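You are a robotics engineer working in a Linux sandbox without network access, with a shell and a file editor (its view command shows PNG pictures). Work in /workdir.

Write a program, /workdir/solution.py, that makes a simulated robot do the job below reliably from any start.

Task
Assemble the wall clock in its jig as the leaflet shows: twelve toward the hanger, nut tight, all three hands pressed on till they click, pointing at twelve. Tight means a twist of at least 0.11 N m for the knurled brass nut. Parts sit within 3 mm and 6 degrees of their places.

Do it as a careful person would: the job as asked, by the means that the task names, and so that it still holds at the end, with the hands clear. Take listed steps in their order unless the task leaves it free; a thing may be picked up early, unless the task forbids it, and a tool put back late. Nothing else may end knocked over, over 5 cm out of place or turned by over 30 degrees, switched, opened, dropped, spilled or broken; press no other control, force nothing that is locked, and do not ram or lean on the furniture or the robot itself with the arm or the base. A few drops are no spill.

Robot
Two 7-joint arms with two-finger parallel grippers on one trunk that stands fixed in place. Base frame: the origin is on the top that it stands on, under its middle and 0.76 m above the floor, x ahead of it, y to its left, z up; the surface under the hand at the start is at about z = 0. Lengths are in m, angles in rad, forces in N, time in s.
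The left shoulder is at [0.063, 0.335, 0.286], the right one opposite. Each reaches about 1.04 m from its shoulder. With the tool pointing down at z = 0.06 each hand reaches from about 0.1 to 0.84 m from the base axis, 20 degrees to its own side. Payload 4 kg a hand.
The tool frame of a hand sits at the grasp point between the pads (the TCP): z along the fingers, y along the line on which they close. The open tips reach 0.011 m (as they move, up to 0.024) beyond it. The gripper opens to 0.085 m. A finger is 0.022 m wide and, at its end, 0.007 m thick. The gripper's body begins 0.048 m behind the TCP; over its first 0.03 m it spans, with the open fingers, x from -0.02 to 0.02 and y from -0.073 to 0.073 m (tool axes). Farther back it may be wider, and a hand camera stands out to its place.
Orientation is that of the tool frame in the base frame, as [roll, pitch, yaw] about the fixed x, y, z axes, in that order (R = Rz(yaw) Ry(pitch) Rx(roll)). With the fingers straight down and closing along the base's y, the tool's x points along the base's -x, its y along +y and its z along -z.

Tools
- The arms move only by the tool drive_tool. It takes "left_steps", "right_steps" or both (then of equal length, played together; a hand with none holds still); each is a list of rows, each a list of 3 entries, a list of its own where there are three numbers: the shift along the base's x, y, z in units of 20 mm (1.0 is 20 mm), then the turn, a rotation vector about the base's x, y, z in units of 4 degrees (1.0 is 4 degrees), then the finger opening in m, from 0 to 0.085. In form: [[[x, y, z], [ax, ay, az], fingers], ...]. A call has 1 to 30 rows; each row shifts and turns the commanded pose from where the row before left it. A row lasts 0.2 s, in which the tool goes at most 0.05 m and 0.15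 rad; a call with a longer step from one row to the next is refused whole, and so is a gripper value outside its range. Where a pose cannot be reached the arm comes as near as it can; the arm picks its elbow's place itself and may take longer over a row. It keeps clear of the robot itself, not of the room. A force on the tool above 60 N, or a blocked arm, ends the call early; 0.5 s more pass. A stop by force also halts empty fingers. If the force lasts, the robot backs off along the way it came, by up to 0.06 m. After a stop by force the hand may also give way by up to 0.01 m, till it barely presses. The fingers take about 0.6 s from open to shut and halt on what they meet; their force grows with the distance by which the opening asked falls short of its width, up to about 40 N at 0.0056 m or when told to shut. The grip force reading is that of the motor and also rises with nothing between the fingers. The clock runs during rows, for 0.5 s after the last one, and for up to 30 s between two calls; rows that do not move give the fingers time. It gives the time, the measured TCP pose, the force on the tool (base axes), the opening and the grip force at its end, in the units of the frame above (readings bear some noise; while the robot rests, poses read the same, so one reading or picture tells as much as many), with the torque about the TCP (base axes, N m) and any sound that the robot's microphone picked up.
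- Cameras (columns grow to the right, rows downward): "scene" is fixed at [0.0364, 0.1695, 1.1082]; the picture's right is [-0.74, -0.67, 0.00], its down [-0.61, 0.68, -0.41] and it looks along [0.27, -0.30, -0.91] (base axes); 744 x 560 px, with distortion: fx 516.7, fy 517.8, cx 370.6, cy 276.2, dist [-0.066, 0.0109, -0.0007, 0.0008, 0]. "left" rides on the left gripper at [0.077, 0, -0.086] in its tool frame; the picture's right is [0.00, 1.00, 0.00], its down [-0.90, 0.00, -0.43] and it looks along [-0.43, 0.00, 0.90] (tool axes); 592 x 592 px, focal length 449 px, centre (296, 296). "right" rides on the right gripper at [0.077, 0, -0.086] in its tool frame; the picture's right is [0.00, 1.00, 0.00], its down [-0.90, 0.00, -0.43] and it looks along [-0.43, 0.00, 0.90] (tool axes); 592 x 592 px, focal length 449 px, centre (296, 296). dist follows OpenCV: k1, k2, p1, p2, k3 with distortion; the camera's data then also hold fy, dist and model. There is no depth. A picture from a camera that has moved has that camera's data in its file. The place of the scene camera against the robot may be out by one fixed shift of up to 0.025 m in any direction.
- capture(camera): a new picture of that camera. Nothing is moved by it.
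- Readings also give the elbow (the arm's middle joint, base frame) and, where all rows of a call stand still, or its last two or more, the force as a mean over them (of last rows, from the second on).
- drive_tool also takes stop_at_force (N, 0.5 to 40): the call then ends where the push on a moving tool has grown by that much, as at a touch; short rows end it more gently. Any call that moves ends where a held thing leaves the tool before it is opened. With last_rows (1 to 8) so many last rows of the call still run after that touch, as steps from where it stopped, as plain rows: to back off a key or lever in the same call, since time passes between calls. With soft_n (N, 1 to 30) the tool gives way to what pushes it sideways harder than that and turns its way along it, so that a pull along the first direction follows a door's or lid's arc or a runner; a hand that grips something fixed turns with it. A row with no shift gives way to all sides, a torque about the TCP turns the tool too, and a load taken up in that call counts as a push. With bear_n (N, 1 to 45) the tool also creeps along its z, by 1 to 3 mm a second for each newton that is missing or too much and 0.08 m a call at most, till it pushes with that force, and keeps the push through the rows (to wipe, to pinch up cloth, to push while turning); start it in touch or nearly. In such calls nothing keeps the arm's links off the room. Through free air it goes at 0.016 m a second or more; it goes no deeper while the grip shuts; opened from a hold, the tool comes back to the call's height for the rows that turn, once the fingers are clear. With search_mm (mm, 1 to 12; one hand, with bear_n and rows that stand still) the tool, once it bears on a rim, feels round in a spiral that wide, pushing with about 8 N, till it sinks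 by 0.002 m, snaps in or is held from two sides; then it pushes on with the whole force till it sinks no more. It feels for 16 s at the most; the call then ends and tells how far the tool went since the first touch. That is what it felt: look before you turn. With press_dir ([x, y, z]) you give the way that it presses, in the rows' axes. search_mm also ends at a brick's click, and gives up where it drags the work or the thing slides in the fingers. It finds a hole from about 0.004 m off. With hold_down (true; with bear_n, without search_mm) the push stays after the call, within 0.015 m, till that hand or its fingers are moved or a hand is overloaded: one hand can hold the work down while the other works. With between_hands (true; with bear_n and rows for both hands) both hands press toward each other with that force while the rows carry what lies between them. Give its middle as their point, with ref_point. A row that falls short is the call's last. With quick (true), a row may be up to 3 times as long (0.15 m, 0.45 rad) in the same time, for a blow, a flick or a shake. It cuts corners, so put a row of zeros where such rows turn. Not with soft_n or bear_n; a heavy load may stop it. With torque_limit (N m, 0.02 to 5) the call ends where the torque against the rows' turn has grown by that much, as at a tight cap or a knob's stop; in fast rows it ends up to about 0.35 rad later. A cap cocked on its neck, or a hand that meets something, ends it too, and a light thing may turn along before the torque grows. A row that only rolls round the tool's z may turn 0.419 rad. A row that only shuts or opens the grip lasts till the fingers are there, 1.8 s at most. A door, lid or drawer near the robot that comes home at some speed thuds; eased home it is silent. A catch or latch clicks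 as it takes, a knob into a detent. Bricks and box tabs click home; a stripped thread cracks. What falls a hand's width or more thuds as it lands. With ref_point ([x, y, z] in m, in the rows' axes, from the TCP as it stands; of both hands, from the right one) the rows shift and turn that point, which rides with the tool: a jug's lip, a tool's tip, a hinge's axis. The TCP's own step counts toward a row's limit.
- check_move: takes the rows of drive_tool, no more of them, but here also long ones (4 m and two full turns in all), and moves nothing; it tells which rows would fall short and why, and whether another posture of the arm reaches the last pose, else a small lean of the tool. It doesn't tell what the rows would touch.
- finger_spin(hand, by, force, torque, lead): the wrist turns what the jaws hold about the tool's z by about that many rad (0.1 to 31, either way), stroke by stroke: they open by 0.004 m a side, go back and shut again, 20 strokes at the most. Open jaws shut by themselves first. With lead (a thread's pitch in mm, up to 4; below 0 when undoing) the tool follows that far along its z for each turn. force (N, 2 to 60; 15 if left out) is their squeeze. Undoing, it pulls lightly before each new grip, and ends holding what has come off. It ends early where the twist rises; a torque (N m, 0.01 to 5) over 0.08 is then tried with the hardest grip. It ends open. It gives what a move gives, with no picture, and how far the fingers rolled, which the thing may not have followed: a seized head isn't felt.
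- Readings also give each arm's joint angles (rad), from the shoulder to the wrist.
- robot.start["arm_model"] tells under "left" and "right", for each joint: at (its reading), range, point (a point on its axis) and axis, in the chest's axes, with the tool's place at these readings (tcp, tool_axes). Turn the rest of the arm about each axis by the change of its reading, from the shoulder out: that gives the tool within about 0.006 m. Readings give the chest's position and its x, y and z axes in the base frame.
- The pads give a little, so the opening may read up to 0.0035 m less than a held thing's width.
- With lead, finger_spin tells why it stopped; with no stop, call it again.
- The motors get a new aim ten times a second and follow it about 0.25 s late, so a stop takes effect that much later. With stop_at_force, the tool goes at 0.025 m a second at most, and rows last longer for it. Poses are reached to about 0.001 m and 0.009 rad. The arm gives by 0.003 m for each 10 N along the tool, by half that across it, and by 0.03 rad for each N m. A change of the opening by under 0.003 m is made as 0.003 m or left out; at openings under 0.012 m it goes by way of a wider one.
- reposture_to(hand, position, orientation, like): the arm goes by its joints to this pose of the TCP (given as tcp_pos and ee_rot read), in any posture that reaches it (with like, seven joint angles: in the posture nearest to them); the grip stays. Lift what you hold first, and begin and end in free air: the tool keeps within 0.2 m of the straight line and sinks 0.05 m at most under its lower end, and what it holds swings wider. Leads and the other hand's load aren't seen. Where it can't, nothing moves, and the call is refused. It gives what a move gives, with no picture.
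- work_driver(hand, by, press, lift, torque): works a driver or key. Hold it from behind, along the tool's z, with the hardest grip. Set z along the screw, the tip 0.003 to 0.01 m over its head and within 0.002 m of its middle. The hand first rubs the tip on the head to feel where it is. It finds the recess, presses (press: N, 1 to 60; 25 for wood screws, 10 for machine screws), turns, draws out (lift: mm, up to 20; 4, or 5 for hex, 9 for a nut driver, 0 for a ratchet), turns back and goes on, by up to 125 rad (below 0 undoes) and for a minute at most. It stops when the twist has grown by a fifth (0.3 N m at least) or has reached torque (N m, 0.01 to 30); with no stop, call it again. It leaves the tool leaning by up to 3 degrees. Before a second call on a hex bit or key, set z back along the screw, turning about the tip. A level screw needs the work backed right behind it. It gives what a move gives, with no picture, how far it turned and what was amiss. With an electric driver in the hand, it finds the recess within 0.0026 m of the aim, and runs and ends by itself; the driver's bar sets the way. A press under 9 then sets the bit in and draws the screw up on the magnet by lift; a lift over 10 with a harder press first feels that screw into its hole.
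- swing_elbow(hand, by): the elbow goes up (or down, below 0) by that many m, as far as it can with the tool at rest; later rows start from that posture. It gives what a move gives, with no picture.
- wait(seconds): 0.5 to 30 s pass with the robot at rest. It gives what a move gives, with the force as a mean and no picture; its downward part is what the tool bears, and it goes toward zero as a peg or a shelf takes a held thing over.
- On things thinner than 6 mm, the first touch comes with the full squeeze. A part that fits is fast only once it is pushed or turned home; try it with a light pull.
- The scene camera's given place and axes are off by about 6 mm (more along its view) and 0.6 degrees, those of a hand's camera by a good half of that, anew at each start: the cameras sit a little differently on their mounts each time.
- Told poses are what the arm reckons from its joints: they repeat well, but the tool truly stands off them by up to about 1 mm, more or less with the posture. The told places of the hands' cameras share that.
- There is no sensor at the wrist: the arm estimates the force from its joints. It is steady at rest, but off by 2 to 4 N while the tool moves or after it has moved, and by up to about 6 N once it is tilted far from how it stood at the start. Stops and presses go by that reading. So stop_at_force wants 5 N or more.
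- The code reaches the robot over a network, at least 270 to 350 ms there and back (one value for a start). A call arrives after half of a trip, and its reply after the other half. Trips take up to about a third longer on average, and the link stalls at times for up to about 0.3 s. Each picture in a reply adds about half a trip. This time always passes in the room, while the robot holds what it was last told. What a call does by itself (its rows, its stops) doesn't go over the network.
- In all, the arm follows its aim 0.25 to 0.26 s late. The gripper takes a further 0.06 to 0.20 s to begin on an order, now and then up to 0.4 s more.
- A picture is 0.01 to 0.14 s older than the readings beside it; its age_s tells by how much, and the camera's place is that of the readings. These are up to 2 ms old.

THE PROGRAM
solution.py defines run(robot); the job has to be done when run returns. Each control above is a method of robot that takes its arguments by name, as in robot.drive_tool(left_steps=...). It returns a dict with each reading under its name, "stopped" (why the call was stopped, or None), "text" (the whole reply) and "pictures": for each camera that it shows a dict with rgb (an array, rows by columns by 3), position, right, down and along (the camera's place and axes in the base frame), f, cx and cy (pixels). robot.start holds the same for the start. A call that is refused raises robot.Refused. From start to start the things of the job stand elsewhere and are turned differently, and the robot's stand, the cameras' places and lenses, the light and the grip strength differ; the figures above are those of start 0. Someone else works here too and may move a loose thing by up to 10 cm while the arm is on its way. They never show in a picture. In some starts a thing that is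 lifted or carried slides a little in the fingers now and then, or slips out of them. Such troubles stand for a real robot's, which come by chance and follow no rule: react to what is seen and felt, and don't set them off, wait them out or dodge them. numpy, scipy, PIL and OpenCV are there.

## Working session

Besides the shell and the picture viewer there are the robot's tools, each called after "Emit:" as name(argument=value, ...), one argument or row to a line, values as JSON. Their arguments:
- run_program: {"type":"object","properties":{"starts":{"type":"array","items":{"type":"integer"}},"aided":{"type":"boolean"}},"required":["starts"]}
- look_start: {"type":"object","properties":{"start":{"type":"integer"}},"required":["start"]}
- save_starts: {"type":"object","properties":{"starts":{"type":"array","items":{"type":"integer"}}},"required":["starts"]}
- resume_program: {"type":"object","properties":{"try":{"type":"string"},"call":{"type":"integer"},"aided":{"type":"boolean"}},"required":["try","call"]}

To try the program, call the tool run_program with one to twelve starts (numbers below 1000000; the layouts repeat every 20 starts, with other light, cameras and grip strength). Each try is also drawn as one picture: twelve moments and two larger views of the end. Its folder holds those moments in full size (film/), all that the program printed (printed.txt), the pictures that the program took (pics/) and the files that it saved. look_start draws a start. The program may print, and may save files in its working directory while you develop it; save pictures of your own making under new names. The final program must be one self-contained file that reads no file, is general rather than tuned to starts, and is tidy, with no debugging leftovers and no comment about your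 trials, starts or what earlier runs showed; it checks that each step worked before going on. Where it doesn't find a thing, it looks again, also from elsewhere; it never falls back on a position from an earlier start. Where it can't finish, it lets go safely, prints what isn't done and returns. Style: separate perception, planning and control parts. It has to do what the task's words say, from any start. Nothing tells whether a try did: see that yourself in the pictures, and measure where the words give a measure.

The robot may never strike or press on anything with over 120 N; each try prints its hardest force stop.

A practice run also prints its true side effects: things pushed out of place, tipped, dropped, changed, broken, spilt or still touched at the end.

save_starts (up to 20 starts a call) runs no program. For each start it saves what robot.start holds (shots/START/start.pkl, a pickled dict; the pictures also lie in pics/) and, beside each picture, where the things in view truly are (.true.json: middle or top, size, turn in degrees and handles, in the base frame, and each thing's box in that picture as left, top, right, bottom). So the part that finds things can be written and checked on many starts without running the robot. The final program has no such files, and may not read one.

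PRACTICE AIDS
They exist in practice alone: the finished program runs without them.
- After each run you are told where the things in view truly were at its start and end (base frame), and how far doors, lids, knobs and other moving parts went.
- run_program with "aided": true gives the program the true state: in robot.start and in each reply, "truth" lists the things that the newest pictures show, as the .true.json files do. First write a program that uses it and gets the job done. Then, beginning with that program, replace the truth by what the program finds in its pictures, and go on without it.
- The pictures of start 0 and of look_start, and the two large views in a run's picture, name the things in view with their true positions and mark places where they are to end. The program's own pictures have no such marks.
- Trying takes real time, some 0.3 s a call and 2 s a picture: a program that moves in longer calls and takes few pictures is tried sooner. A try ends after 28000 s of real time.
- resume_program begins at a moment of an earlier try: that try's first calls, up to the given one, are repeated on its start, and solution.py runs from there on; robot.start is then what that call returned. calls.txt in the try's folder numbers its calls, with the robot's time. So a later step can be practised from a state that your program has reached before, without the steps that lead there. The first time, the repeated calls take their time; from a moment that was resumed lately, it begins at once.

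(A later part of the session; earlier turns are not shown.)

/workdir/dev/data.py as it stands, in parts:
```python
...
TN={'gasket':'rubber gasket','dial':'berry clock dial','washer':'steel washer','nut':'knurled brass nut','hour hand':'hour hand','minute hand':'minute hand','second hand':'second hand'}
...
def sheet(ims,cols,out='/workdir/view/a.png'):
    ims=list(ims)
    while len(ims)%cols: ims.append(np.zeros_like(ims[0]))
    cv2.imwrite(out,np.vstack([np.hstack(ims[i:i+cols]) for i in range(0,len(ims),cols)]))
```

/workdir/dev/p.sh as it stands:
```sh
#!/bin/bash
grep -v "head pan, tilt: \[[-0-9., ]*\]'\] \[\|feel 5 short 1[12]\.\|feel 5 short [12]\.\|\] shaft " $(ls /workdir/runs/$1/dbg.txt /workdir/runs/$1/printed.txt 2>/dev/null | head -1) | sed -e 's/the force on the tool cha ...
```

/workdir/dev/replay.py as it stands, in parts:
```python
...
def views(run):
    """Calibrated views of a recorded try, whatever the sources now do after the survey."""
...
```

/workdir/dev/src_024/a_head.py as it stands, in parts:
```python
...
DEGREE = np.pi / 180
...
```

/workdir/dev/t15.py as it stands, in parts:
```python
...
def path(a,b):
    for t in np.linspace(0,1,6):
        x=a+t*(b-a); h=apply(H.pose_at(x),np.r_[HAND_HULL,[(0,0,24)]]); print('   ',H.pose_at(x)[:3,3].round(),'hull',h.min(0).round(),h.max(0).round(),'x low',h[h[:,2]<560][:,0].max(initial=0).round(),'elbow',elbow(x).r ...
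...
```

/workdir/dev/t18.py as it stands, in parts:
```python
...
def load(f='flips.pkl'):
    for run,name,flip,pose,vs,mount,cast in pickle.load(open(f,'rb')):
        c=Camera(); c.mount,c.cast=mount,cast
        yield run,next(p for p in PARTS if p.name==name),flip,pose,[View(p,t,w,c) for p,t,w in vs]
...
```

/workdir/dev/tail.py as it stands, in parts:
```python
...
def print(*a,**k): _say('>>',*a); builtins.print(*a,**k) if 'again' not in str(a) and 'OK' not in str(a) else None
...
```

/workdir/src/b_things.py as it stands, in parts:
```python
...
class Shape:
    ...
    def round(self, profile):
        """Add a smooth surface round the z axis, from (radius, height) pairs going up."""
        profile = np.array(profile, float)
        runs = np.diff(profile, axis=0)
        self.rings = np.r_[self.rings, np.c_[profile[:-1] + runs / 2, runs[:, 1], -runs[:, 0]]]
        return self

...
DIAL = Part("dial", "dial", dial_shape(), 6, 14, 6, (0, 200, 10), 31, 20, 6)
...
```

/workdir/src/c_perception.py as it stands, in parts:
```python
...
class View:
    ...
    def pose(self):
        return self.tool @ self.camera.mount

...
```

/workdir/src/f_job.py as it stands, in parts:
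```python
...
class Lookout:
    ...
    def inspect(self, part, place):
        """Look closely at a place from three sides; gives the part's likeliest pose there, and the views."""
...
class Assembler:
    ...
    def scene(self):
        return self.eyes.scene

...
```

```bash
cd /workdir; dev/p.sh 031_start500 1 400 200 | grep -v "home \|heard: snap\|feel 24" | head -150
```

```text
[62 c34 p12] survey mov [306.7 79.4 40. ] t[0. 0.] h-0.1 board h-0.04 datum -0.38 mount [-1.8 -0.1 -0.4] off [ 1.9 -0.1 -0. ] cast [0. 0.4]
[74 c43 p15] held gasket [-0.5 -0.4 0. ] [ 2.6 -0.5 0. ] TRUE [357. -55.] z60 h0 t3
[81 c46 p16] DROP gasket 7/16 from [319.3 10.9 73.2] TRUE [318. -5.] z40 h0 t0
[81 c46 p16] >> gasket: it left the fingers; trying again
[106 c57 p20] inspect gasket [319.8 -5.3 39.7] t[-0. -1.] h-89.4 0.61 TRUE [318. -5.] z40 h0 t0
[106 c57 p20] grasp gasket (([319.9, -5.3, 64.4]), ([ 0., 0., -20.]), 'cost 3.4 open 46 spare 2.5', ([0. , 0. , 1.5]), False)
[112 c59 p21] confirm gasket 4 [319.8 -5.3 39.8] t[-0. 0.] h-89.0 0.61 TRUE [318. -5.] z40 h0 t0
[142 c74 p25] confirm gasket 2 [307.2 79.7 57.1] t[-1. 0.] h-89.4 0.51 TRUE [305. 80.] z57 h0 t0
[142 c74 p25] >> OK gasket
[159 c84 p28] held dial [ 0.9 -1. 0.1] [ 0.3 0.4 -0.3] TRUE [304. 280.] z61 h35 t0
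[166 c86 p29] held dial [ 1. -0.4 1.8] [ 1.4 -0.4 -7.2] TRUE [305. 79.] z95 h10 t1
[184 c94 p31] dial skew 2.6 TRUE [305. 79.] z60 h3 t0
[184 c94 p31] confirm dial 2 [306.8 78.5 60.6] t[-0. 0.] h2.5 0.73 TRUE [305. 79.] z60 h3 t0
[184 c94 p31] >> OK dial
[199 c103 p34] held washer [-0.6 -0.3 0. ] [ 2.7 -0.1 -0.2] TRUE [ 357. -120.] z61 h0 t4
[208 c106 p35] DROP washer 16/21 from [310.8 54.8 100.8] TRUE [313. 34.] z65 h-1 t0
[208 c106 p35] >> washer: it left the fingers; trying again
[234 c117 p39] inspect washer [314.8 33.1 66.4] t[3. 2.] h-45.3 0.48 TRUE [313. 34.] z65 h-1 t0
[234 c117 p39] grasp washer (([314.9, 33.1, 91.4]), ([90., 20., -0.]), 'cost 4.6 open 36 spare 2.0', ([0., 0., 1.]), False)
[243 c119 p40] confirm washer 4 [314.9 33.2 65.7] t[1. 3.] h-45.0 0.47 TRUE [313. 34.] z65 h-1 t0
[248 c122 p40] >> washer: the fingers missed it; trying again
[256 c126 p41] confirm washer 1 [315.6 30.9 65.6] t[1. 3.] h-45.0 0.07 TRUE [291. 27.] z65 h-31 t0
[286 c138 p46] inspect washer [292.8 26.7 66.1] t[-1. 2.] h-135.1 0.47 TRUE [291. 27.] z65 h-31 t0
[286 c138 p46] grasp washer (([292.7, 26.6, 93. ]), ([80. , 19.7, -3.5]), 'cost 5.1 open 36 spare 0.0', ([0., 0., 1.]), False)
[294 c140 p47] confirm washer 4 [292.8 26.7 65.8] t[0. 3.] h-135.2 0.46 TRUE [291. 27.] z65 h-31 t0
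[300 c143 p47] >> washer: the fingers missed it; trying again
[307 c147 p48] grasp washer (([292.8, 26.4, 91.3]), ([80. , 19.7, -3.5]), 'cost 5.3 open 30 spare 1.3', ([0., 0., 1.]), False)
[307 c147 p48] drag (([290.9, 27. , 91.4]), 60, ([17., 17., 0.]))
[324 c152 p48] >> washer: it had to be drawn into the open; trying again
[347 c162 p52] inspect washer [300. 23.5 66.4] t[0. 4.] h-45.1 0.49 TRUE [298. 24.] z65 h-22 t0
[347 c162 p52] grasp washer (([300. , 23.5, 91.3]), ([80. , 19.7, -3.5]), 'cost 5.0 open 30 spare 2.0', ([0., 0., 1.]), False)
[356 c164 p53] confirm washer 4 [300. 23.5 65.9] t[0. 4.] h-45.2 0.45 TRUE [298. 24.] z65 h-22 t0
[362 c167 p53] >> washer: the fingers missed it; trying again
[369 c171 p54] grasp washer None
[369 c171 p54] drag None
[369 c171 p54] >> washer: it lies where the fingers can't get at it; trying again
[395 c182 p58] inspect washer [298.3 24.8 66.1] t[0. 2.] h-45.1 0.50 TRUE [297. 25.] z65 h-26 t0
[395 c182 p58] grasp washer (([298.3, 24.7, 91.3]), ([80. , 19.7, -3.5]), 'cost 4.2 open 36 spare 1.6', ([0., 0., 1.]), False)
[403 c184 p59] confirm washer 4 [298.3 24.8 65.5] t[0. 2.] h-45.2 0.47 TRUE [297. 25.] z65 h-26 t0
[409 c187 p59] >> washer: the fingers missed it; trying again
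[416 c191 p60] grasp washer None
[416 c191 p60] drag None
[416 c191 p60] >> washer: it lies where the fingers can't get at it; trying again
[442 c202 p64] inspect washer [298.1 26.8 66.1] t[-0. 3.] h-90.8 0.50 TRUE [296. 27.] z65 h-28 t0
[442 c202 p64] grasp washer (([298. , 26.8, 91.3]), ([80. , 19.7, -3.5]), 'cost 4.3 open 36 spare 1.7', ([0., 0., 1.]), False)
[442 c202 p64] drag (([298. , 26.5, 91.7]), 60, ([17., 17., 0.]))
[463 c207 p64] >> washer: it had to be drawn into the open; trying again
[486 c217 p68] inspect washer [311. 25.8 66.1] t[-1. 2.] h-135.1 0.48 TRUE [310. 26.] z65 h-16 t0
[486 c217 p68] grasp washer (([311. , 25.8, 91.4]), ([90., 20., -0.]), 'cost 4.3 open 36 spare 1.7', ([0., 0., 1.]), False)
[494 c219 p69] confirm washer 4 [311.1 25.8 65.6] t[-0. 2.] h-135.4 0.48 TRUE [310. 26.] z65 h-16 t0
[500 c222 p69] !! drive_tool the held thing left the tool [] [0.309, 0.0266, 0.0912] 0.0 
[500 c222 p69] >> washer: the fingers missed it; trying again
[507 c226 p70] grasp washer (([310.1, 26.5, 91.4]), ([90., 20., -0.]), 'cost 4.6 open 36 spare 0.8', ([0., 0., 1.]), False)
[518 c231 p71] >> washer: the fingers missed it; trying again
[526 c235 p72] grasp washer (([310.3, 26.9, 91.4]), ([90., 20., -0.]), 'cost 4.7 open 36 spare 1.0', ([0., 0., 1.]), False)
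[526 c235 p72] drag (([308.4, 27.4, 91. ]), 60, ([ 0., 12., 0.]))
[541 c240 p72] >> washer: it had to be drawn into the open; trying again
[564 c250 p76] inspect washer [311.8 27.1 66.2] t[-1. 3.] h-179.7 0.48 TRUE [310. 28.] z65 h-15 t0
[564 c250 p76] grasp washer (([311.8, 27.1, 91.4]), ([100. , 19.7, 3.5]), 'cost 4.3 open 36 spare 1.8', ([0., 0., 1.]), False)
[573 c252 p77] confirm washer 4 [311.8 27.1 65.7] t[-0. 3.] h-179.7 0.49 TRUE [310. 28.] z65 h-15 t0
[578 c255 p77] >> washer: the fingers missed it; trying again
[586 c259 p78] grasp washer None
[586 c259 p78] drag None
[586 c259 p78] >> washer: it lies where the fingers can't get at it; trying again
[612 c270 p82] inspect washer [310.6 26.1 66.2] t[-0. 3.] h-135.0 0.47 TRUE [309. 27.] z65 h-14 t0
[612 c270 p82] grasp washer (([310.6, 26.1, 91.4]), ([90., 20., -0.]), 'cost 4.2 open 36 spare 1.7', ([0., 0., 1.]), False)
[621 c272 p83] confirm washer 4 [310.6 26.1 65.8] t[0. 3.] h-135.1 0.46 TRUE [309. 27.] z65 h-14 t0
[626 c275 p83] >> washer: the fingers missed it; trying again
[634 c279 p84] grasp washer None
[634 c279 p84] drag None
[634 c279 p84] >> washer: it lies where the fingers can't get at it; trying again
[660 c290 p88] inspect washer [311.6 26.9 66.2] t[-0. 3.] h-134.8 0.48 TRUE [310. 28.] z65 h-14 t0
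[660 c290 p88] grasp washer (([311.6, 26.8, 93.1]), ([110. , 18.8, 6.8]), 'cost 6.3 open 30 spare 0.1', ([0., 0., 1.]), False)
[660 c290 p88] drag (([310.1, 28.4, 91.9]), 60, ([ 0., 12., 0.]))
[679 c295 p88] >> washer: it had to be drawn into the open; trying again
[703 c305 p92] inspect washer [313. 27.3 66.3] t[-0. 3.] h-90.6 0.47 TRUE [311. 28.] z65 h-13 t0
[703 c305 p92] grasp washer (([313. , 27.3, 91.4]), ([90., 20., -0.]), 'cost 4.2 open 36 spare 1.8', ([0., 0., 1.]), False)
[712 c307 p93] confirm washer 4 [313. 27.4 65.9] t[-0. 3.] h-90.7 0.50 TRUE [311. 28.] z65 h-13 t0
[717 c310 p93] >> washer: the fingers missed it; trying again
[725 c314 p94] grasp washer (([311.7, 28.2, 91.4]), ([90., 20., -0.]), 'cost 4.5 open 36 spare 1.2', ([0., 0., 1.]), False)
[736 c319 p95] >> washer: the fingers missed it; trying again
[743 c323 p96] grasp washer (([311. , 28.6, 91.4]), ([90., 20., -0.]), 'cost 4.6 open 36 spare 1.0', ([0., 0., 1.]), False)
[743 c323 p96] drag (([310.8, 28.5, 91.1]), 30, ([-17., 17., 0.]))
[758 c328 p96] >> washer: it had to be drawn into the open; trying again
[758 c328 p96] >> FAILED washer the washer could not be fitted
[765 c332 p97] confirm nut 1 [ 358.5 -182.6 49.4] t[ 1. -0.] h-0.1 0.43 TRUE [ 357. -182.] z50 h0 t0
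[783 c342 p100] DROP nut 12/27 from [326. -58.2 52.3] TRUE [325. -62.] z40 h0 t0
[783 c342 p100] >> nut: it left the fingers; trying again
[809 c353 p104] inspect nut [326.3 -62.5 39.7] t[ 0. -1.] h-90.0 0.55 TRUE [325. -62.] z40 h0 t0
[815 c355 p105] confirm nut 4 [326.3 -62.7 39.8] t[ 1. -0.] h-90.0 0.54 TRUE [325. -62.] z40 h0 t0
[832 c363 p107] feel 5 short 4.6 F [0.5, 0.3, 1.5]
[845 c370 p109] dial skew 14.1 TRUE [305. 79.] z60 h17 t0
[845 c370 p109] confirm nut 2 [306.6 79. 72.9] t[1. 0.] h-89.8 0.47 TRUE [305. 80.] z73 h0 t0
[850 c373 p110] confirm dial 3 [306.1 78.6 60.4] t[-0. -0.] h16.6 0.67 TRUE [305. 79.] z60 h17 t0
[871 c383 p112] dial skew 3.3 TRUE [306. 79.] z60 h3 t0
[871 c383 p112] confirm nut 2 [306.9 78.9 73. ] t[1. 0.] h-90.0 0.47 TRUE [306. 80.] z73 h0 t0
[882 c387 p114] confirm nut 2 [307.1 79. 72.7] t[1. 0.] h-90.1 0.48 TRUE [306. 80.] z73 h0 t0
[882 c387 p114] >> OK nut
[886 c389 p114] >> The clock is assembled.
[886 c389 p114] end cpu 175
```

```bash
cd /workdir; dev/p.sh 031_start507 1 400 170 | grep -v "home \|heard: snap\|feel 24" | grep -A70 "DROP nut" | head -70
```

```text
[659 c298 p86] DROP nut 15/27 from [271.9 28.5 81.4] TRUE [274. 22.] z40 h0 t0
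[659 c298 p86] >> nut: it left the fingers; trying again
[684 c309 p90] inspect nut [272.6 22.3 39.7] t[-1. -1.] h-135.3 0.52 TRUE [274. 22.] z40 h0 t0
[684 c309 p90] grasp nut (([272.6, 22.3, 65.4]), ([80., 0., -0.]), 'cost 0.8 open 34 spare 3.0', ([0., 0., 4.]), )
[692 c311 p91] confirm nut 4 [272.5 22.3 40.2] t[-0. 0.] h-135.4 0.52 TRUE [274. 22.] z40 h0 t0
[692 c311 p91] >> nut: it is no longer where it was; trying again
[718 c322 p95] inspect nut [272.8 22.7 40. ] t[-1. -3.] h-44.7 0.54 TRUE [274. 22.] z40 h0 t0
[718 c322 p95] grasp nut (([272.8, 22.5, 65.7]), ([80., 0., -0.]), 'cost 0.8 open 34 spare 3.0', ([0., 0., 4.]), )
[726 c324 p96] confirm nut 4 [272.6 22.5 39.6] t[-1. -1.] h-44.7 0.53 TRUE [274. 22.] z40 h0 t0
[726 c324 p96] >> nut: it is no longer where it was; trying again
[752 c335 p100] inspect nut [272.6 22.4 39.6] t[-0. -0.] h-89.7 0.52 TRUE [274. 22.] z40 h0 t0
[752 c335 p100] grasp nut (([272.6, 22.4, 65.3]), ([80., 0., -0.]), 'cost 0.8 open 34 spare 3.0', ([0., 0., 4.]), )
[760 c337 p101] confirm nut 4 [272.6 22.3 39.8] t[-0. 0.] h-89.6 0.53 TRUE [274. 22.] z40 h0 t0
[760 c337 p101] >> nut: it is no longer where it was; trying again
[785 c348 p105] inspect nut [272.9 22.4 39.9] t[-2. -1.] h-0.4 0.53 TRUE [274. 22.] z40 h0 t0
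[785 c348 p105] grasp nut (([272.8, 22.4, 65.6]), ([80., 0., -0.]), 'cost 1.1 open 34 spare 3.0', ([0., 0., 4.]), )
[794 c350 p106] confirm nut 4 [272.7 22.4 40. ] t[-1. 0.] h-0.4 0.53 TRUE [274. 22.] z40 h0 t0
[794 c350 p106] >> nut: it is no longer where it was; trying again
[818 c361 p110] inspect nut [272.9 22.3 39.8] t[-1. -1.] h-44.6 0.52 TRUE [274. 22.] z40 h0 t0
[818 c361 p110] grasp nut (([272.8, 22.3, 65.5]), ([80., 0., -0.]), 'cost 0.9 open 34 spare 3.0', ([0., 0., 4.]), )
[825 c363 p111] confirm nut 4 [272.7 22.3 40.4] t[-1. 0.] h-44.5 0.52 TRUE [274. 22.] z40 h0 t0
[825 c363 p111] >> nut: it is no longer where it was; trying again
[849 c374 p115] inspect nut [272.6 22.3 39.6] t[-0. 0.] h-44.9 0.52 TRUE [274. 22.] z40 h0 t0
[849 c374 p115] grasp nut (([272.6, 22.3, 65.3]), ([80., 0., -0.]), 'cost 0.7 open 34 spare 3.0', ([0., 0., 4.]), )
[857 c376 p116] confirm nut 4 [272.6 22.2 40.2] t[-0. 1.] h-44.9 0.53 TRUE [274. 22.] z40 h0 t0
[857 c376 p116] >> nut: it is no longer where it was; trying again
[882 c387 p120] inspect nut [272.6 22.2 39.7] t[-1. 1.] h-0.5 0.53 TRUE [274. 22.] z40 h0 t0
[882 c387 p120] grasp nut (([272.6, 22.2, 65.4]), ([80., 0., -0.]), 'cost 0.8 open 34 spare 3.0', ([0., 0., 4.]), )
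[889 c389 p121] confirm nut 4 [272.6 22.2 40.3] t[-0. 1.] h-0.7 0.53 TRUE [274. 22.] z40 h0 t0
[889 c389 p121] >> nut: it is no longer where it was; trying again
[914 c400 p125] inspect nut [272.4 22.4 39.7] t[ 1. -1.] h-0.6 0.55 TRUE [274. 22.] z40 h0 t0
[914 c400 p125] grasp nut (([272.5, 22.3, 65.4]), ([80., 0., -0.]), 'cost 0.8 open 34 spare 3.0', ([0., 0., 4.]), )
[921 c402 p126] confirm nut 4 [272.4 22.3 40.3] t[0. 0.] h-0.8 0.55 TRUE [274. 22.] z40 h0 t0
[921 c402 p126] >> nut: it is no longer where it was; trying again
[946 c413 p130] inspect nut [272.8 22.1 39.7] t[-1. 0.] h-179.9 0.52 TRUE [274. 22.] z40 h0 t0
[946 c413 p130] grasp nut (([272.7, 22.1, 65.4]), ([80., 0., -0.]), 'cost 0.9 open 34 spare 3.0', ([0., 0., 4.]), )
[954 c415 p131] confirm nut 4 [272.7 22.1 40.2] t[-0. 1.] h-179.8 0.53 TRUE [274. 22.] z40 h0 t0
[954 c415 p131] >> nut: it is no longer where it was; trying again
[978 c426 p135] inspect nut [272.6 22.3 39.6] t[-0. 0.] h0.2 0.54 TRUE [274. 22.] z40 h0 t0
[978 c426 p135] grasp nut (([272.6, 22.3, 65.4]), ([80., 0., -0.]), 'cost 0.8 open 34 spare 3.0', ([0., 0., 4.]), )
[986 c428 p136] confirm nut 4 [272.6 22.3 40.1] t[-0. 1.] h0.1 0.54 TRUE [274. 22.] z40 h0 t0
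[986 c428 p136] >> nut: it is no longer where it was; trying again
[1011 c439 p140] inspect nut [272.7 22.4 39.6] t[ 0. -0.] h-0.4 0.54 TRUE [274. 22.] z40 h0 t0
[1011 c439 p140] grasp nut (([272.7, 22.3, 65.4]), ([80., 0., -0.]), 'cost 0.7 open 34 spare 3.0', ([0., 0., 4.]), )
[1018 c441 p141] confirm nut 4 [272.5 22.3 40. ] t[1. 0.] h-0.3 0.53 TRUE [274. 22.] z40 h0 t0
[1018 c441 p141] >> nut: it is no longer where it was; trying again
[1043 c452 p145] inspect nut [272.6 22.4 39.7] t[-0. -1.] h-0.4 0.55 TRUE [274. 22.] z40 h0 t0
[1043 c452 p145] grasp nut (([272.6, 22.3, 65.4]), ([80., 0., -0.]), 'cost 0.7 open 34 spare 3.0', ([0., 0., 4.]), )
[1051 c454 p146] confirm nut 4 [272.5 22.3 40.2] t[-0. 0.] h-0.4 0.55 TRUE [274. 22.] z40 h0 t0
[1051 c454 p146] >> nut: it is no longer where it was; trying again
[1075 c465 p150] inspect nut [272.9 22.4 39.9] t[-2. -1.] h-89.6 0.56 TRUE [274. 22.] z40 h0 t0
[1075 c465 p150] grasp nut (([272.8, 22.3, 65.6]), ([80., 0., -0.]), 'cost 1.0 open 34 spare 3.0', ([0., 0., 4.]), )
[1083 c467 p151] confirm nut 4 [272.8 22.3 40.4] t[-1. 0.] h-89.6 0.56 TRUE [274. 22.] z40 h0 t0
[1083 c467 p151] >> nut: it is no longer where it was; trying again
[1108 c478 p155] inspect nut [272.8 22.5 39.9] t[-2. -1.] h-90.1 0.55 TRUE [274. 22.] z40 h0 t0
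[1108 c478 p155] grasp nut (([272.7, 22.4, 65.6]), ([80., 0., -0.]), 'cost 1.0 open 34 spare 3.0', ([0., 0., 4.]), )
[1116 c480 p156] confirm nut 4 [272.7 22.4 39.9] t[-1. 0.] h-90.2 0.55 TRUE [274. 22.] z40 h0 t0
[1116 c480 p156] >> nut: it is no longer where it was; trying again
[1141 c491 p160] inspect nut [272.8 22.2 40. ] t[-2. 1.] h-45.5 0.54 TRUE [274. 22.] z40 h0 t0
[1141 c491 p160] grasp nut (([272.6, 22.2, 65.7]), ([80., 0., -0.]), 'cost 1.1 open 34 spare 3.0', ([0., 0., 4.]), )
[1148 c493 p161] confirm nut 4 [272.6 22.2 40. ] t[-1. 1.] h-45.6 0.54 TRUE [274. 22.] z40 h0 t0
[1148 c493 p161] >> nut: it is no longer where it was; trying again
[1172 c504 p165] inspect nut [272.7 22.1 39.8] t[-1. 1.] h135.4 0.55 TRUE [274. 22.] z40 h0 t0
[1172 c504 p165] grasp nut (([272.7, 22.2, 65.5]), ([80., 0., -0.]), 'cost 0.9 open 34 spare 3.0', ([0., 0., 4.]), )
[1180 c506 p166] confirm nut 4 [272.5 22.2 40.1] t[0. 1.] h135.5 0.53 TRUE [274. 22.] z40 h0 t0
[1180 c506 p166] >> nut: it is no longer where it was; trying again
[1205 c517 p170] inspect nut [272.8 22.2 39.9] t[-2. 0.] h0.4 0.54 TRUE [274. 22.] z40 h0 t0
[1205 c517 p170] grasp nut (([272.7, 22.2, 65.6]), ([80., 0., -0.]), 'cost 1.1 open 34 spare 3.0', ([0., 0., 4.]), )
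[1212 c519 p171] confirm nut 4 [272.6 22.2 40.2] t[-1. 1.] h0.5 0.54 TRUE [274. 22.] z40 h0 t0
[1212 c519 p171] >> nut: it is no longer where it was; trying again
```

```bash
cd /workdir; for s in 505 506 513; do echo == $s; dev/p.sh 031_start$s 1 400 170 | grep -v "home \|heard: snap\|feel 24" | grep -A48 "DROP" | head -48; done
```

```text
== 505
[164 c86 p28] DROP hour hand 9/17 from [294. 76.3 81.1] TRUE [283.4 43.6] z40 h18 t180
[164 c86 p28] >> hour hand: it left the fingers; trying again
[195 c97 p32] inspect hour hand [283.8 45.2 45.1] t[179. 180.] h17.5 0.24 TRUE [283.4 43.6] z40 h18 t180
[241 c106 p36] inspect hour hand [245.9 130.9 64.1] t[ 175. -151.] h-82.1 0.12 TRUE [283.4 43.6] z40 h18 t180
[304 c117 p41] inspect hour hand [303.3 190.5 67. ] t[-170. 164.] h0.7 0.16 TRUE [283.4 43.6] z40 h18 t180
[504 c156 p55] >> FAILED hour hand the hour hand was not found
[538 c171 p59] DROP minute hand 12/22 from [289.5 51.5 81.8] TRUE [285. 32.5] z34 h-1 t27
[538 c171 p59] >> minute hand: it left the fingers; trying again
[568 c182 p63] inspect minute hand [285.4 33.9 42.5] t[ 6. -25.] h1.6 0.62 TRUE [285. 32.5] z34 h-1 t27
[568 c182 p63] grasp minute hand None
[568 c182 p63] drag (([285.6, 36.3, 74.5]), 90, ([ 17., -17., 0.]))
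[602 c184 p63] feel 5 short 4.1 F [-0.7, 0.2, 1.9]
[612 c187 p63] >> minute hand: it had to be drawn into the open; trying again
[641 c197 p67] inspect minute hand [294.3 24.8 40.2] t[ 4. -2.] h2.3 0.64 TRUE [294. 23.] z37 h2 t4
[641 c197 p67] grasp minute hand (([325. , 25.2, 64.7]), ([-7.7, 0. , -0. ]), 'cost 21.9 open 13 spare 1.4', ([27, 0, 5]), )
[668 c199 p68] confirm minute hand 4 [294.4 24.5 40.1] t[ 4. -1.] h2.3 0.65 TRUE [294. 23.] z37 h2 t4
[676 c204 p69] set down [326.2 251.1 40.1] t[ 4. -1.] h0.4 [-10. 0. -0.]
[682 c205 p69] !! drive_tool the held thing left the tool [] [0.3369, 0.1092, 0.1172] 0.0 
[682 c205 p69] >> minute hand: the held thing left the tool; trying again
[711 c216 p73] inspect minute hand [303.4 89.1 71.7] t[93. 90.] h-8.9 0.42 TRUE [335.4 114.7] z65 h-99 t90
[711 c216 p73] grasp minute hand (([303.9, 92.1, 94.6]), ([ 1.1, 0. , -0. ]), 'cost 4.0 open 20 spare 3.5', ([0., 0., 3.]), np.True_)
[736 c218 p74] confirm minute hand 4 [303.4 89. 71.7] t[92. 90.] h-8.8 0.41 TRUE [335.4 114.7] z65 h-99 t90
[743 c223 p75] held minute hand [ 0.9 -0.7 0.2] [ 1.1 10.3 0.2] TRUE [329.5 119. ] z67 h-87 t90
[830 c250 p79] confirm minute hand 2 [304.6 132. 83.3] t[6. 1.] h-10.6 0.58 TRUE [304.5 130.3] z78 h-11 t6
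[834 c253 p80] confirm minute hand 3 [304.6 132. 83.4] t[6. 0.] h-10.7 0.56 TRUE [304.5 130.3] z78 h-11 t6
[853 c263 p82] confirm minute hand 2 [304.6 131. 83.4] t[6. 2.] h2.2 0.57 TRUE [304. 130.] z77 h2 t6
[881 c276 p84] confirm minute hand 2 [304.9 131.8 81.6] t[1. 1.] h2.1 0.55 TRUE [305. 130.] z82 h2 t0
[881 c276 p84] >> OK minute hand
[972 c306 p88] FLIP second hand [314.8 94.5 104.7] t[-169. -169.] h12.5 TRUE [313.5 90.6] z65 h15 t175
[972 c306 p88] >> second hand: it left the fingers; trying again
[1004 c318 p92] inspect second hand [313.2 92.2 72.8] t[174. 178.] h14.6 0.59 TRUE [313.5 90.6] z65 h15 t175
[1004 c318 p92] grasp second hand (([313.6, 92.3, 93.2]), ([14.6, 0. , -0. ]), 'cost 5.7 open 22 spare 0.5', ([0., 0., 3.]), )
[1027 c320 p93] confirm second hand 4 [313.2 92.2 73.3] t[174. 178.] h14.6 0.57 TRUE [313.5 90.6] z65 h15 t175
[1096 c342 p95] held second hand [-1.4 -0.2 0.2] [0.3 0.2 0.4] TRUE [318.9 31.1] z128 h-100 t45
[1108 c345 p96] held second hand [ 7. -0.2 0.8] [ 2.3 1.3 -0.1] TRUE [304.5 130.5] z100 h1 t0
[1111 c347 p97] held second hand [-0. -0.1 0.1] [ 0.1 4.2 -0.2] TRUE [304.5 106.5] z108 h1 t0
[1117 c351 p98] held second hand [ 6. -0. 1.2] [ 1.6 -7.9 0.2] TRUE [303.5 130.5] z99 h1 t4
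[1119 c353 p99] held second hand [0.1 0. 0.1] [ 0.4 2.4 -0. ] TRUE [303.5 105.5] z107 h1 t4
[1130 c361 p101] held second hand [ 7.3 -0.1 0.7] [ 0.8 -5.1 -0.1] TRUE [303.5 130.5] z99 h1 t8
[1150 c371 p104] confirm second hand 2 [305. 132. 87.9] t[-1. 1.] h2.8 0.19 TRUE [304.5 130.4] z84 h-15 t6
[1182 c382 p109] inspect second hand [305.1 133.7 78.7] t[ -1. -10.] h-15.0 0.25 TRUE [304.5 130.4] z84 h-15 t6
[1218 c388 p112] inspect second hand [376.4 117.6 50.8] t[-37. -57.] h159.1 0.09 TRUE [304.5 130.4] z84 h-15 t6
[1263 c397 p116] inspect second hand [308.5 130.2 69.8] t[-15. 7.] h-14.1 0.13 TRUE [304.5 130.4] z84 h-15 t6
[1298 c403 p119] inspect second hand [303.7 131.8 62.7] t[-25. 5.] h-14.0 0.16 TRUE [304.5 130.4] z84 h-15 t6
[1321 c404 p119] end cpu 496
== 506
[163 c86 p28] DROP hour hand 14/17 from [256.6 131.1 98.2] TRUE [250.5 108. ] z62 h0 t6
[163 c86 p28] >> hour hand: it left the fingers; trying again
[193 c97 p32] inspect hour hand [251.7 108.9 66.1] t[ 6. -2.] h-0.1 0.49 TRUE [250.5 108. ] z62 h0 t6
[193 c97 p32] grasp hour hand (([245.1, 107.6, 91.4]), ([ 9.9, 0. , -0. ]), 'cost 5.4 open 19 spare 1.6', ([0., 0., 3.]), )
[219 c99 p33] confirm hour hand 4 [251.7 108.9 65.2] t[ 6. -2.] h-0.1 0.50 TRUE [250.5 108. ] z62 h0 t6
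[232 c107 p35] feel 5 short 3.2 F [1.2, 1.1, 2.2]
[244 c113 p37] confirm hour hand 2 [256.5 131. 76.9] t[ 6. -1.] h0.1 0.38 TRUE [255.5 130. ] z74 h0 t6
[267 c124 p39] confirm hour hand 2 [256.8 130.1 75.9] t[ 0. -2.] h0.8 0.44 TRUE [255.5 129.7] z76 h1 t0
[267 c124 p39] >> OK hour hand
[291 c136 p43] DROP minute hand 20/22 from [256.3 129.1 98.2] TRUE [254.6 99.2] z65 h12 t180
[291 c136 p43] >> minute hand: it left the fingers; trying again
[319 c147 p47] inspect minute hand [255.7 99.8 71.7] t[ 179. -180.] h12.0 0.61 TRUE [254.6 99.2] z65 h12 t180
[319 c147 p47] grasp minute hand (([249.2, 97.2, 91. ]), ([22., 0., -0.]), 'cost 7.0 open 22 spare 1.6', ([0., 0., 3.]), )
[348 c149 p48] confirm minute hand 4 [255.6 99.8 71. ] t[ 179. -180.] h12.0 0.57 TRUE [254.6 99.2] z65 h12 t180
[417 c171 p50] held minute hand [-1.5 0.1 0.2] [ 0.2 -0.5 3.8] TRUE [317.3 30.3] z128 h-103 t45
[444 c182 p53] confirm minute hand 2 [255.9 129.9 83.3] t[6. 1.] h2.7 0.56 TRUE [255. 129.5] z77 h3 t6
[468 c193 p55] confirm minute hand 2 [256.4 130.5 81.6] t[0. 1.] h2.4 0.54 TRUE [255. 130.] z82 h2 t0
[468 c193 p55] >> OK minute hand
[557 c223 p59] FLIP second hand [273.6 81.5 95.4] t[-169. 168.] h41.5 TRUE [269.8 80.9] z62 h42 t177
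[557 c223 p59] >> second hand: it left the fingers; trying again
[587 c234 p63] inspect second hand [271.4 81.3 73.6] t[-174. -171.] h41.3 0.27 TRUE [269.8 80.9] z62 h42 t177
[587 c234 p63] grasp second hand (([277.7, 89.6, 92.7]), ([51.3, -8.8, 6.1]), 'cost 10.7 open 19 spare 0.1', ([0., 0., 3.]), )
[615 c236 p64] confirm second hand 4 [271.2 81.1 73.8] t[-178. -179.] h42.1 0.52 TRUE [269.8 80.9] z62 h42 t177
[628 c242 p65] !! drive_tool the held thing left the tool [] [0.2995, 0.0596, 0.109] 0.0 
[628 c242 p65] >> second hand: the held thing left the tool; trying again
[661 c253 p69] inspect second hand [278.6 29.2 39.6] t[ 1. -2.] h-148.2 0.31 TRUE [277.2 29.1] z40 h-148 t0
[661 c253 p69] grasp second hand (([264.3, 20. , 65.2]), ([41.8, 0. , -0. ]), 'cost 12.2 open 19 spare 2.0', ([17, 0, 5]), )
[690 c255 p70] confirm second hand 4 [278.4 29.2 40.2] t[ 2. -2.] h-148.2 0.27 TRUE [277.2 29.1] z40 h-148 t0
[695 c258 p70] >> second hand: the fingers missed it; trying again
[702 c263 p71] confirm second hand 1 [279.7 32.8 40.2] t[ 2. -2.] h-141.3 0.33 TRUE [277.2 32.1] z40 h-138 t0
[739 c275 p76] inspect second hand [278.2 32.7 44.5] t[-17. -10.] h-135.7 0.26 TRUE [277.2 32.1] z40 h-138 t0
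[863 c298 p87] inspect second hand [277.9 32.6 39.5] t[ 1. -1.] h-137.7 0.30 TRUE [277.2 32.1] z40 h-138 t0
[863 c298 p87] grasp second hand (([269.7, 26.6, 65.3]), ([52.3, 0. , -0. ]), 'cost 8.9 open 13 spare 2.0', ([17, 0, 5]), )
[889 c300 p88] confirm second hand 4 [277.8 32.6 40.4] t[ 2. -2.] h-137.7 0.31 TRUE [277.2 32.1] z40 h-138 t0
[892 c302 p88] feel 5 short 4.3 F [1.3, -0.6, 1.6]
[892 c302 p88] >> second hand: the fingers met something; trying again
[899 c307 p89] confirm second hand 1 [278.7 33.7 40.4] t[-2. -7.] h-139.3 0.32 TRUE [275.8 32.4] z40 h-137 t0
[934 c319 p94] inspect second hand [277.5 33.3 44.8] t[-14. -7.] h-135.4 0.26 TRUE [275.8 32.4] z40 h-137 t0
[1165 c364 p111] >> FAILED second hand the second hand was not found
[1180 c367 p111] >> The clock is assembled.
[1180 c367 p111] end cpu 466
== 513
[81 c46 p16] DROP gasket 12/16 from [308.5 17.8 100.3] TRUE [310. 7.] z57 h0 t0
[81 c46 p16] >> gasket: it left the fingers; trying again
[105 c57 p20] inspect gasket [285.7 15.6 52. ] t[45. 1.] h-0.4 0.08 TRUE [310. 7.] z57 h0 t0
[124 c63 p23] inspect gasket [310.4 5.3 58. ] t[-1. 6.] h-42.9 0.34 TRUE [310. 7.] z57 h0 t0
[124 c63 p23] grasp gasket (([310.4, 5.4, 79.5]), ([100., 0., -0.]), 'cost 1.2 open 46 spare 1.4', ([0. , 0. , 1.5]), )
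[132 c65 p24] confirm gasket 4 [310.4 5.3 57.6] t[-1. 6.] h-42.8 0.38 TRUE [310. 7.] z57 h0 t0
[140 c70 p25] held gasket [-1.2 -0.2 -0.1] [ 2.4 -0.7 -0.7] TRUE [310. 8.] z60 h2 t3
[146 c72 p26] held gasket [ 0.7 -0.1 0.2] [-0. -4.4 -0.3] TRUE [304. 31.] z95 h-98 t5
[165 c81 p28] confirm gasket 2 [305.6 28.1 57. ] t[-0. -0.] h-142.0 0.41 TRUE [305. 30.] z57 h-98 t0
[165 c81 p28] >> OK gasket
[181 c91 p31] held dial [ 0.3 -1.1 0.8] [1. 0.5 0.1] TRUE [305. 229.] z59 h35 t1
[188 c94 p32] DROP dial 13/21 from [305.1 82.7 98.5] TRUE [413. 53.] z-13 h-35 t26
[188 c94 p32] >> dial: it left the fingers; trying again
[218 c108 p37] inspect dial [415.5 53.7 30.4] t[33. 2.] h-43.5 0.17 TRUE [413. 53.] z-13 h-35 t26
[324 c142 p51] !! drive_tool None [': row 3 (row 3: joint 4 at its end ; short by 0.022 m and 0.0 rad)'] [0.3449, -0.2709, 0.2926] 0.0852 
[324 c142 p51] >> dial: the arm fell short; trying again
[327 c144 p51] !! drive_tool None [': row 1 (row 1: joint 4 at its end ; short by 0.005 m and 0.0 rad)'] [0.3448, -0.2703, 0.2954] 0.0852 
[354 c155 p56] inspect dial [415.3 54. 30.5] t[33. 2.] h-46.6 0.17 TRUE [413. 53.] z-13 h-35 t26
[461 c189 p70] !! drive_tool None [': row 3 (row 3: joint 4 at its end ; short by 0.02 m and 0.0 rad)'] [0.3459, -0.27, 0.2928] 0.0852 
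[461 c189 p70] >> dial: the arm fell short; trying again
[464 c191 p70] !! drive_tool None [': row 1 (row 1: joint 4 at its end ; short by 0.005 m and 0.0 rad)'] [0.3456, -0.2696, 0.2953] 0.0852 
[491 c202 p75] inspect dial [410.1 52. 33.3] t[34. -1.] h-43.6 0.21 TRUE [413. 53.] z-13 h-35 t26
[594 c236 p89] !! drive_tool None [': row 3 (row 3: joint 4 at its end ; short by 0.02 m and 0.0 rad)'] [0.3448, -0.2704, 0.2927] 0.0852 
[594 c236 p89] >> dial: the arm fell short; trying again
[597 c238 p89] !! drive_tool None [': row 1 (row 1: joint 4 at its end ; short by 0.005 m and 0.0 rad)'] [0.3445, -0.2701, 0.2952] 0.0852 
[624 c249 p94] inspect dial [409.9 52.1 33.2] t[35. -1.] h-43.7 0.21 TRUE [413. 53.] z-13 h-35 t26
[729 c282 p108] !! drive_tool None [': row 3 (row 3: joint 4 at its end ; short by 0.02 m and 0.0 rad)'] [0.345, -0.2705, 0.2929] 0.0852 
[729 c282 p108] >> dial: the arm fell short; trying again
[731 c284 p108] !! drive_tool None [': row 1 (row 1: joint 4 at its end ; short by 0.005 m and 0.0 rad)'] [0.344, -0.2699, 0.295] 0.0852 
[758 c295 p113] inspect dial [411.5 51.7 25.3] t[31. -1.] h-41.5 0.18 TRUE [413. 53.] z-13 h-35 t26
[861 c328 p127] !! drive_tool None [': row 3 (row 3: joint 4 at its end ; short by 0.022 m and 0.0 rad)'] [0.3451, -0.2706, 0.2933] 0.0852 
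[861 c328 p127] >> dial: the arm fell short; trying again
[864 c330 p127] !! drive_tool None [': row 1 (row 1: joint 4 at its end ; short by 0.005 m and 0.0 rad)'] [0.3445, -0.2702, 0.2955] 0.0852 
[890 c341 p132] inspect dial [410.9 51.6 25.4] t[31. -1.] h-44.2 0.17 TRUE [413. 53.] z-13 h-35 t26
[990 c374 p146] !! drive_tool None [': row 3 (row 3: joint 4 at its end ; short by 0.02 m and 0.0 rad)'] [0.3462, -0.2705, 0.2931] 0.0852 
[990 c374 p146] >> dial: the arm fell short; trying again
[992 c376 p146] !! drive_tool None [': row 1 (row 1: joint 4 at its end ; short by 0.005 m and 0.0 rad)'] [0.3462, -0.2703, 0.2955] 0.0852 
[1018 c387 p151] inspect dial [409.9 52.2 33.3] t[35. -1.] h-43.7 0.21 TRUE [413. 53.] z-13 h-35 t26
[1118 c420 p165] !! drive_tool None [': row 3 (row 3: joint 4 at its end ; short by 0.023 m and 0.0 rad)'] [0.3448, -0.2708, 0.2927] 0.0852 
[1118 c420 p165] >> dial: the arm fell short; trying again
[1121 c422 p165] !! drive_tool None [': row 1 (row 1: joint 4 at its end ; short by 0.005 m and 0.0 rad)'] [0.345, -0.2705, 0.2961] 0.0852 
[1147 c433 p170] inspect dial [409.9 52.2 33.4] t[35. -1.] h-44.0 0.21 TRUE [413. 53.] z-13 h-35 t26
[1246 c466 p184] !! drive_tool None [': row 3 (row 3: joint 4 at its end ; short by 0.023 m and 0.0 rad)'] [0.3437, -0.271, 0.2929] 0.0852 
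[1246 c466 p184] >> dial: the arm fell short; trying again
[1248 c468 p184] !! drive_tool None [': row 1 (row 1: joint 4 at its end ; short by 0.005 m and 0.0 rad)'] [0.3428, -0.27, 0.295] 0.0852 
[1275 c479 p189] inspect dial [415.5 53.7 30.5] t[33. 2.] h-48.3 0.17 TRUE [413. 53.] z-13 h-35 t26
[1300 c485 p191] end cpu 345
```

```bash
cd /workdir; cat > dev/t21.py <<'E'
from replay import *
ims=[]
for run,ks in [('031_start505',(30,31,32)),('031_start506',(74,75,76)),('031_start513',(35,36,37))]:
    A,get=views(run)
    for k in ks:
        v=get(k); im=cv2.resize((255*(v.rgb[:,:,::-1]/255)**0.7).astype(np.uint8),(440,440)); cv2.putText(im,run[-3:]+' p%d'%k,(2,14),0,0.5,(0,255,255),1); ims.append(im)
sheet(ims,3)
E
cd dev; time python t21.py
```

```text
real	0m29.851s
user	0m29.011s
sys	0m1.024s
```

View /workdir/view/a.png

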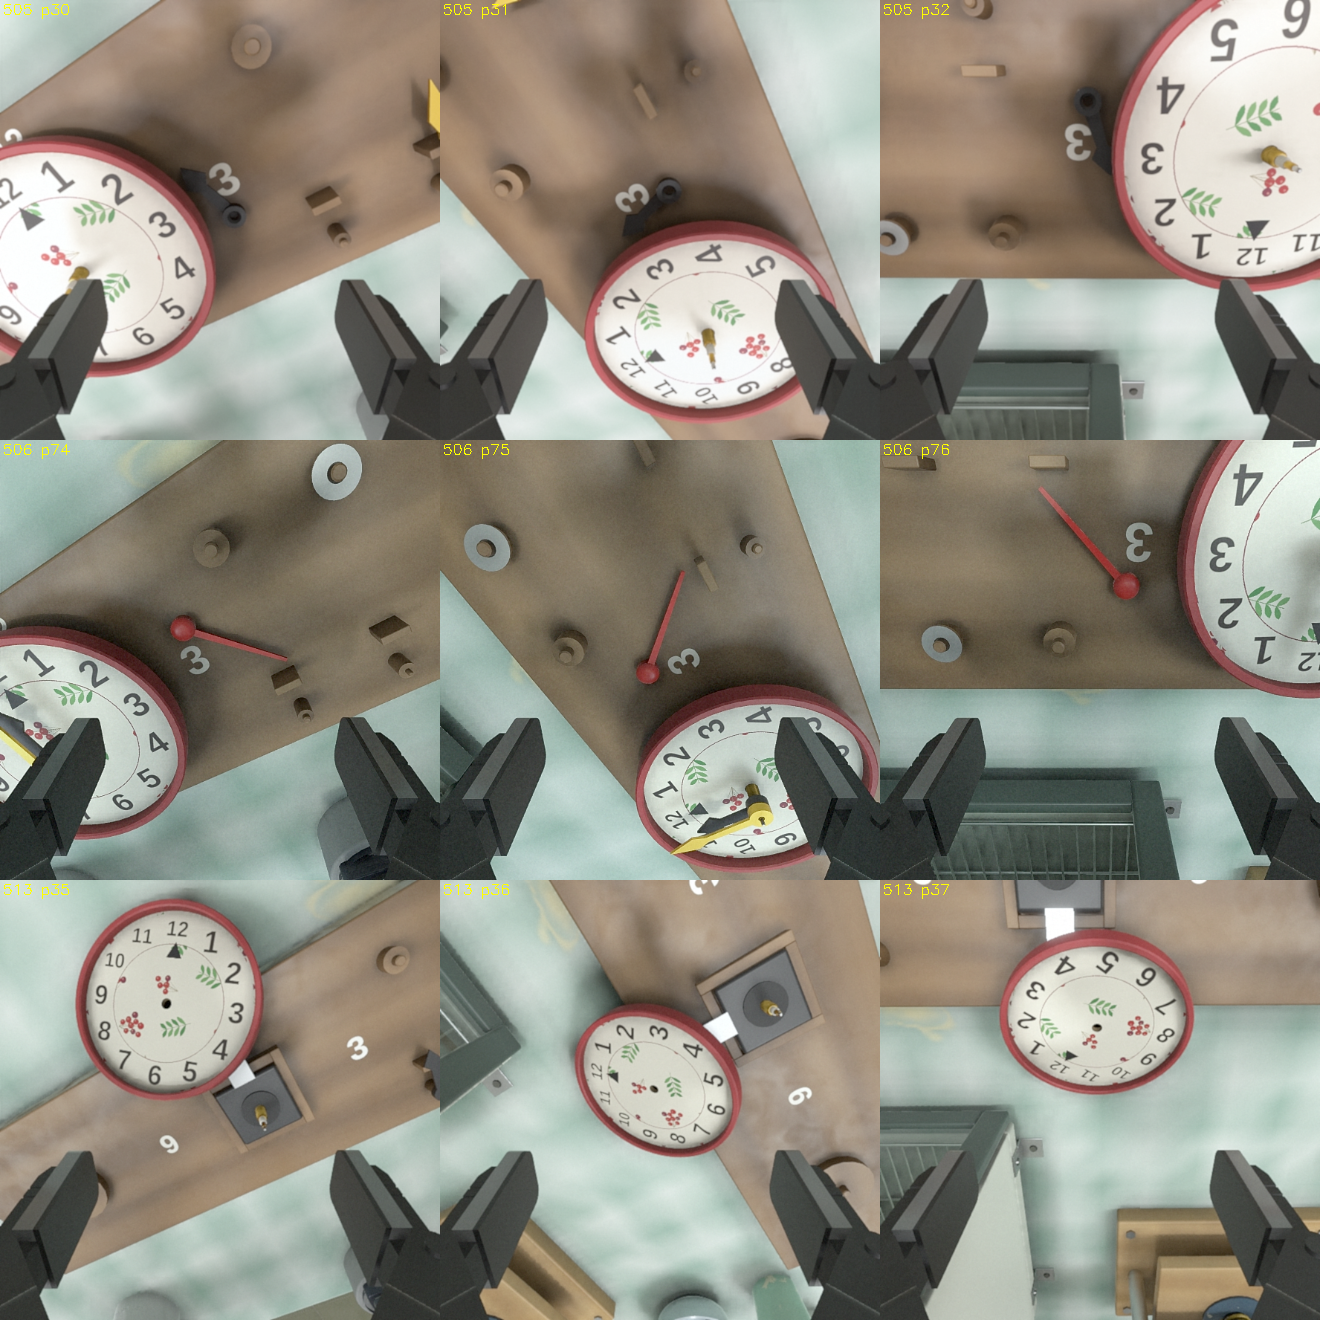

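```bash
cd /workdir; grep -c "inspect.*TRUE" runs/*/dbg.txt | grep -v ":0" | tr '\n' ' '; echo; cat dev/t18.py | head -40; python - <<'E'
import pickle
s,l=pickle.load(open('/workdir/runs/031_start513/log.pkl','rb'))
for n,kw,r in l[100:110]:
    if n=='capture':
        for t in r['truth']:
            if 'dial' in t['name'] or 'gasket' in t['name']: print(t)
        break
E
```

```text
runs/030_start402/dbg.txt:4 runs/030_start405/dbg.txt:2 runs/030_start408/dbg.txt:7 runs/030_start413/dbg.txt:1 runs/031_start500/dbg.txt:12 runs/031_start501/dbg.txt:13 runs/031_start502/dbg.txt:4 runs/031_start503/dbg.txt:10 runs/031_start504/dbg.txt:3 runs/031_start505/dbg.txt:11 runs/031_start506/dbg.txt:7 runs/031_start507/dbg.txt:27 runs/031_start508/dbg.txt:4 runs/031_start509/dbg.txt:6 runs/031_start510/dbg.txt:4 runs/031_start513/dbg.txt:11 
from data import *
def load(f='flips.pkl'):
    for run,name,flip,pose,vs,mount,cast in pickle.load(open(f,'rb')):
        c=Camera(); c.mount,c.cast=mount,cast
        yield run,next(p for p in PARTS if p.name==name),flip,pose,[View(p,t,w,c) for p,t,w in vs]
def crop(v,pt,half=40,size=200):
    c=v.project(pt[None])[0]; k=size/2/half
    return cv2.warpAffine((255*(v.rgb[:,:,::-1]/255)**0.6).astype(np.uint8),np.array([[-k,0,size/2+k*c[0]],[0,-k,size/2+k*c[1]]]),(size,size),flags=cv2.INTER_CUBIC)
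if __name__=='__main__':
    ims=[]
    for run,part,flip,pose,V in load():
        for v in V:
            im=crop(v,apply(pose,(4,0,3))); cv2.putText(im,'%s %s'%(run[-3:],'FLIP' if flip else 'up'),(2,12),0,0.45,(0,255,255),1); ims.append(im)
    sheet(ims,6)
{'name': 'rubber gasket', 'centre': [0.304, 0.029, 0.059], 'size': [0.032, 0.032, 0.003], 'yaw': 172.0, 'tilt': 0, 'foot_top_z': [0.057, 0.06]}
{'name': 'berry clock dial', 'centre': [0.413, 0.053, 0.039], 'size': [0.15, 0.15, 0.014], 'yaw': -125.0, 'tilt': 26, 'foot_top_z': [-0.013, 0.091]}
```

```bash
cd /workdir/dev; cat > mkinsp.py <<'E'
from replay import *
import re,os
from multiprocessing import Pool
def one(d):
    run=os.path.basename(d); f=d+'/dbg.txt' if os.path.exists(d+'/dbg.txt') else d+'/printed.txt'
    ev=re.findall(r'p(\d+)\]\s+inspect ([a-z ]+?) \[([^\]]*)\].*? (\d\.\d\d) TRUE',open(f).read())
    if not ev or not os.path.exists(d+'/log.pkl'): return []
    try: A,get=views(run)
    except Exception as e: print(run,e); return []
    if A.scene is None or A.eyes.shapes[DIAL] is DIAL.shape: print('no survey',run); return []
    out=[]; seen=[]; off=None
    for k,name,pos,score in ev:
        k=int(k); V=[get(i) for i in (k-2,k-1,k)]; T={}
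        for i in range(max(1,k-12),k+1): T.update(get(i).truth) if i>=k-3 or 'berry clock dial' not in T else None
        t=T.get(TN[name])
        if t is None: continue
        key=(name,tuple(np.round(np.array(t['centre'])*300)),tuple(np.round(V[0].tool[:2,3]/15)))
        if key in seen: continue
        seen.append(key)
        v=V[2]; h=260 if name=='dial' else 170
        out.append(dict(run=run,k=k,name=name,score=float(score),truth=T,mount=A.eyes.camera.mount,cast=A.eyes.camera.cast,movement=A.scene.movement,board=A.scene.board,
            place=v.pose[:3,3]+[h*np.tan(9*DEGREE),0,-h],pics=[(dict(rgb=x.rgb.astype(np.uint8),f=x.focal,cx=x.centre[0]+.5,cy=x.centre[1]+.5),x.tool,x.opening) for x in V],
            edges=A.eyes.shapes[DIAL].edges if name=='dial' else None))
    return out
if __name__=='__main__':
    ds=[d for d in sorted(glob.glob('/workdir/runs/0[23]*')) if int(os.path.basename(d)[:3])>=22]
    with Pool(2) as p: R=sum(p.map(one,ds,1),[])
    pickle.dump(R,open('insp.pkl','wb')); print(len(R)); import collections; print(collections.Counter(r['name'] for r in R))
E
OMP_NUM_THREADS=1 timeout 560 python mkinsp.py
```

```text
0
Counter()
```

```bash
cd /workdir/dev; grep inspect ../runs/031_start505/dbg.txt | head -2; ls ../runs | tr '\n' ' ' | tail -c 900; ls ../runs/031_start505
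```

```text
[195 c97 p32]  inspect hour hand [283.8  45.2  45.1] t[179. 180.] h17.5 0.24  TRUE [283.4  43.6] z40 h18 t180
[241 c106 p36]  inspect hour hand [245.9 130.9  64.1] t[ 175. -151.] h-82.1 0.12  TRUE [283.4  43.6] z40 h18 t180
2_start105 012_start113 013_start100 013_start102 013_start103 013_start113 014_start113 015_start113 016_start113 017_start113 018_start113 019_start100 019_start102 019_start103 019_start104 020_start113 021_start100 021_start102 021_start103 022_start200 022_start201 022_start202 022_start203 022_start204 022_start205 022_start206 022_start207 022_start208 022_start209 022_start210 022_start211 023_start202 024_start312 024_start313 024_start314 024_start315 024_start316 024_start317 024_start318 024_start319 024_start320 024_start321 024_start322 024_start323 025_start2 026_start2 027_start2 028_start402 028_start404 028_start405 028_start408 028_start411 028_start413 029_start2 030_start402 030_start405 030_start408 030_start413 031_start500 031_start501 031_start502 031_start503 031_start504 031_start505 031_start506 031_start507 031_start508 031_start509 031_start510 031_start513 calls.txt
dbg.txt
film
film.png
log.pkl
pics
printed.txt
solution.py
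```

```bash
cd /workdir/dev; sed -i 's/(\\d\\.\\d\\d) TRUE/(\\d\\.\\d\\d) +TRUE/' mkinsp.py; OMP_NUM_THREADS=1 timeout 570 python mkinsp.py
```

```text
88
Counter({'gasket': 20, 'hour hand': 17, 'washer': 14, 'second hand': 13, 'minute hand': 10, 'nut': 9, 'dial': 5})
```

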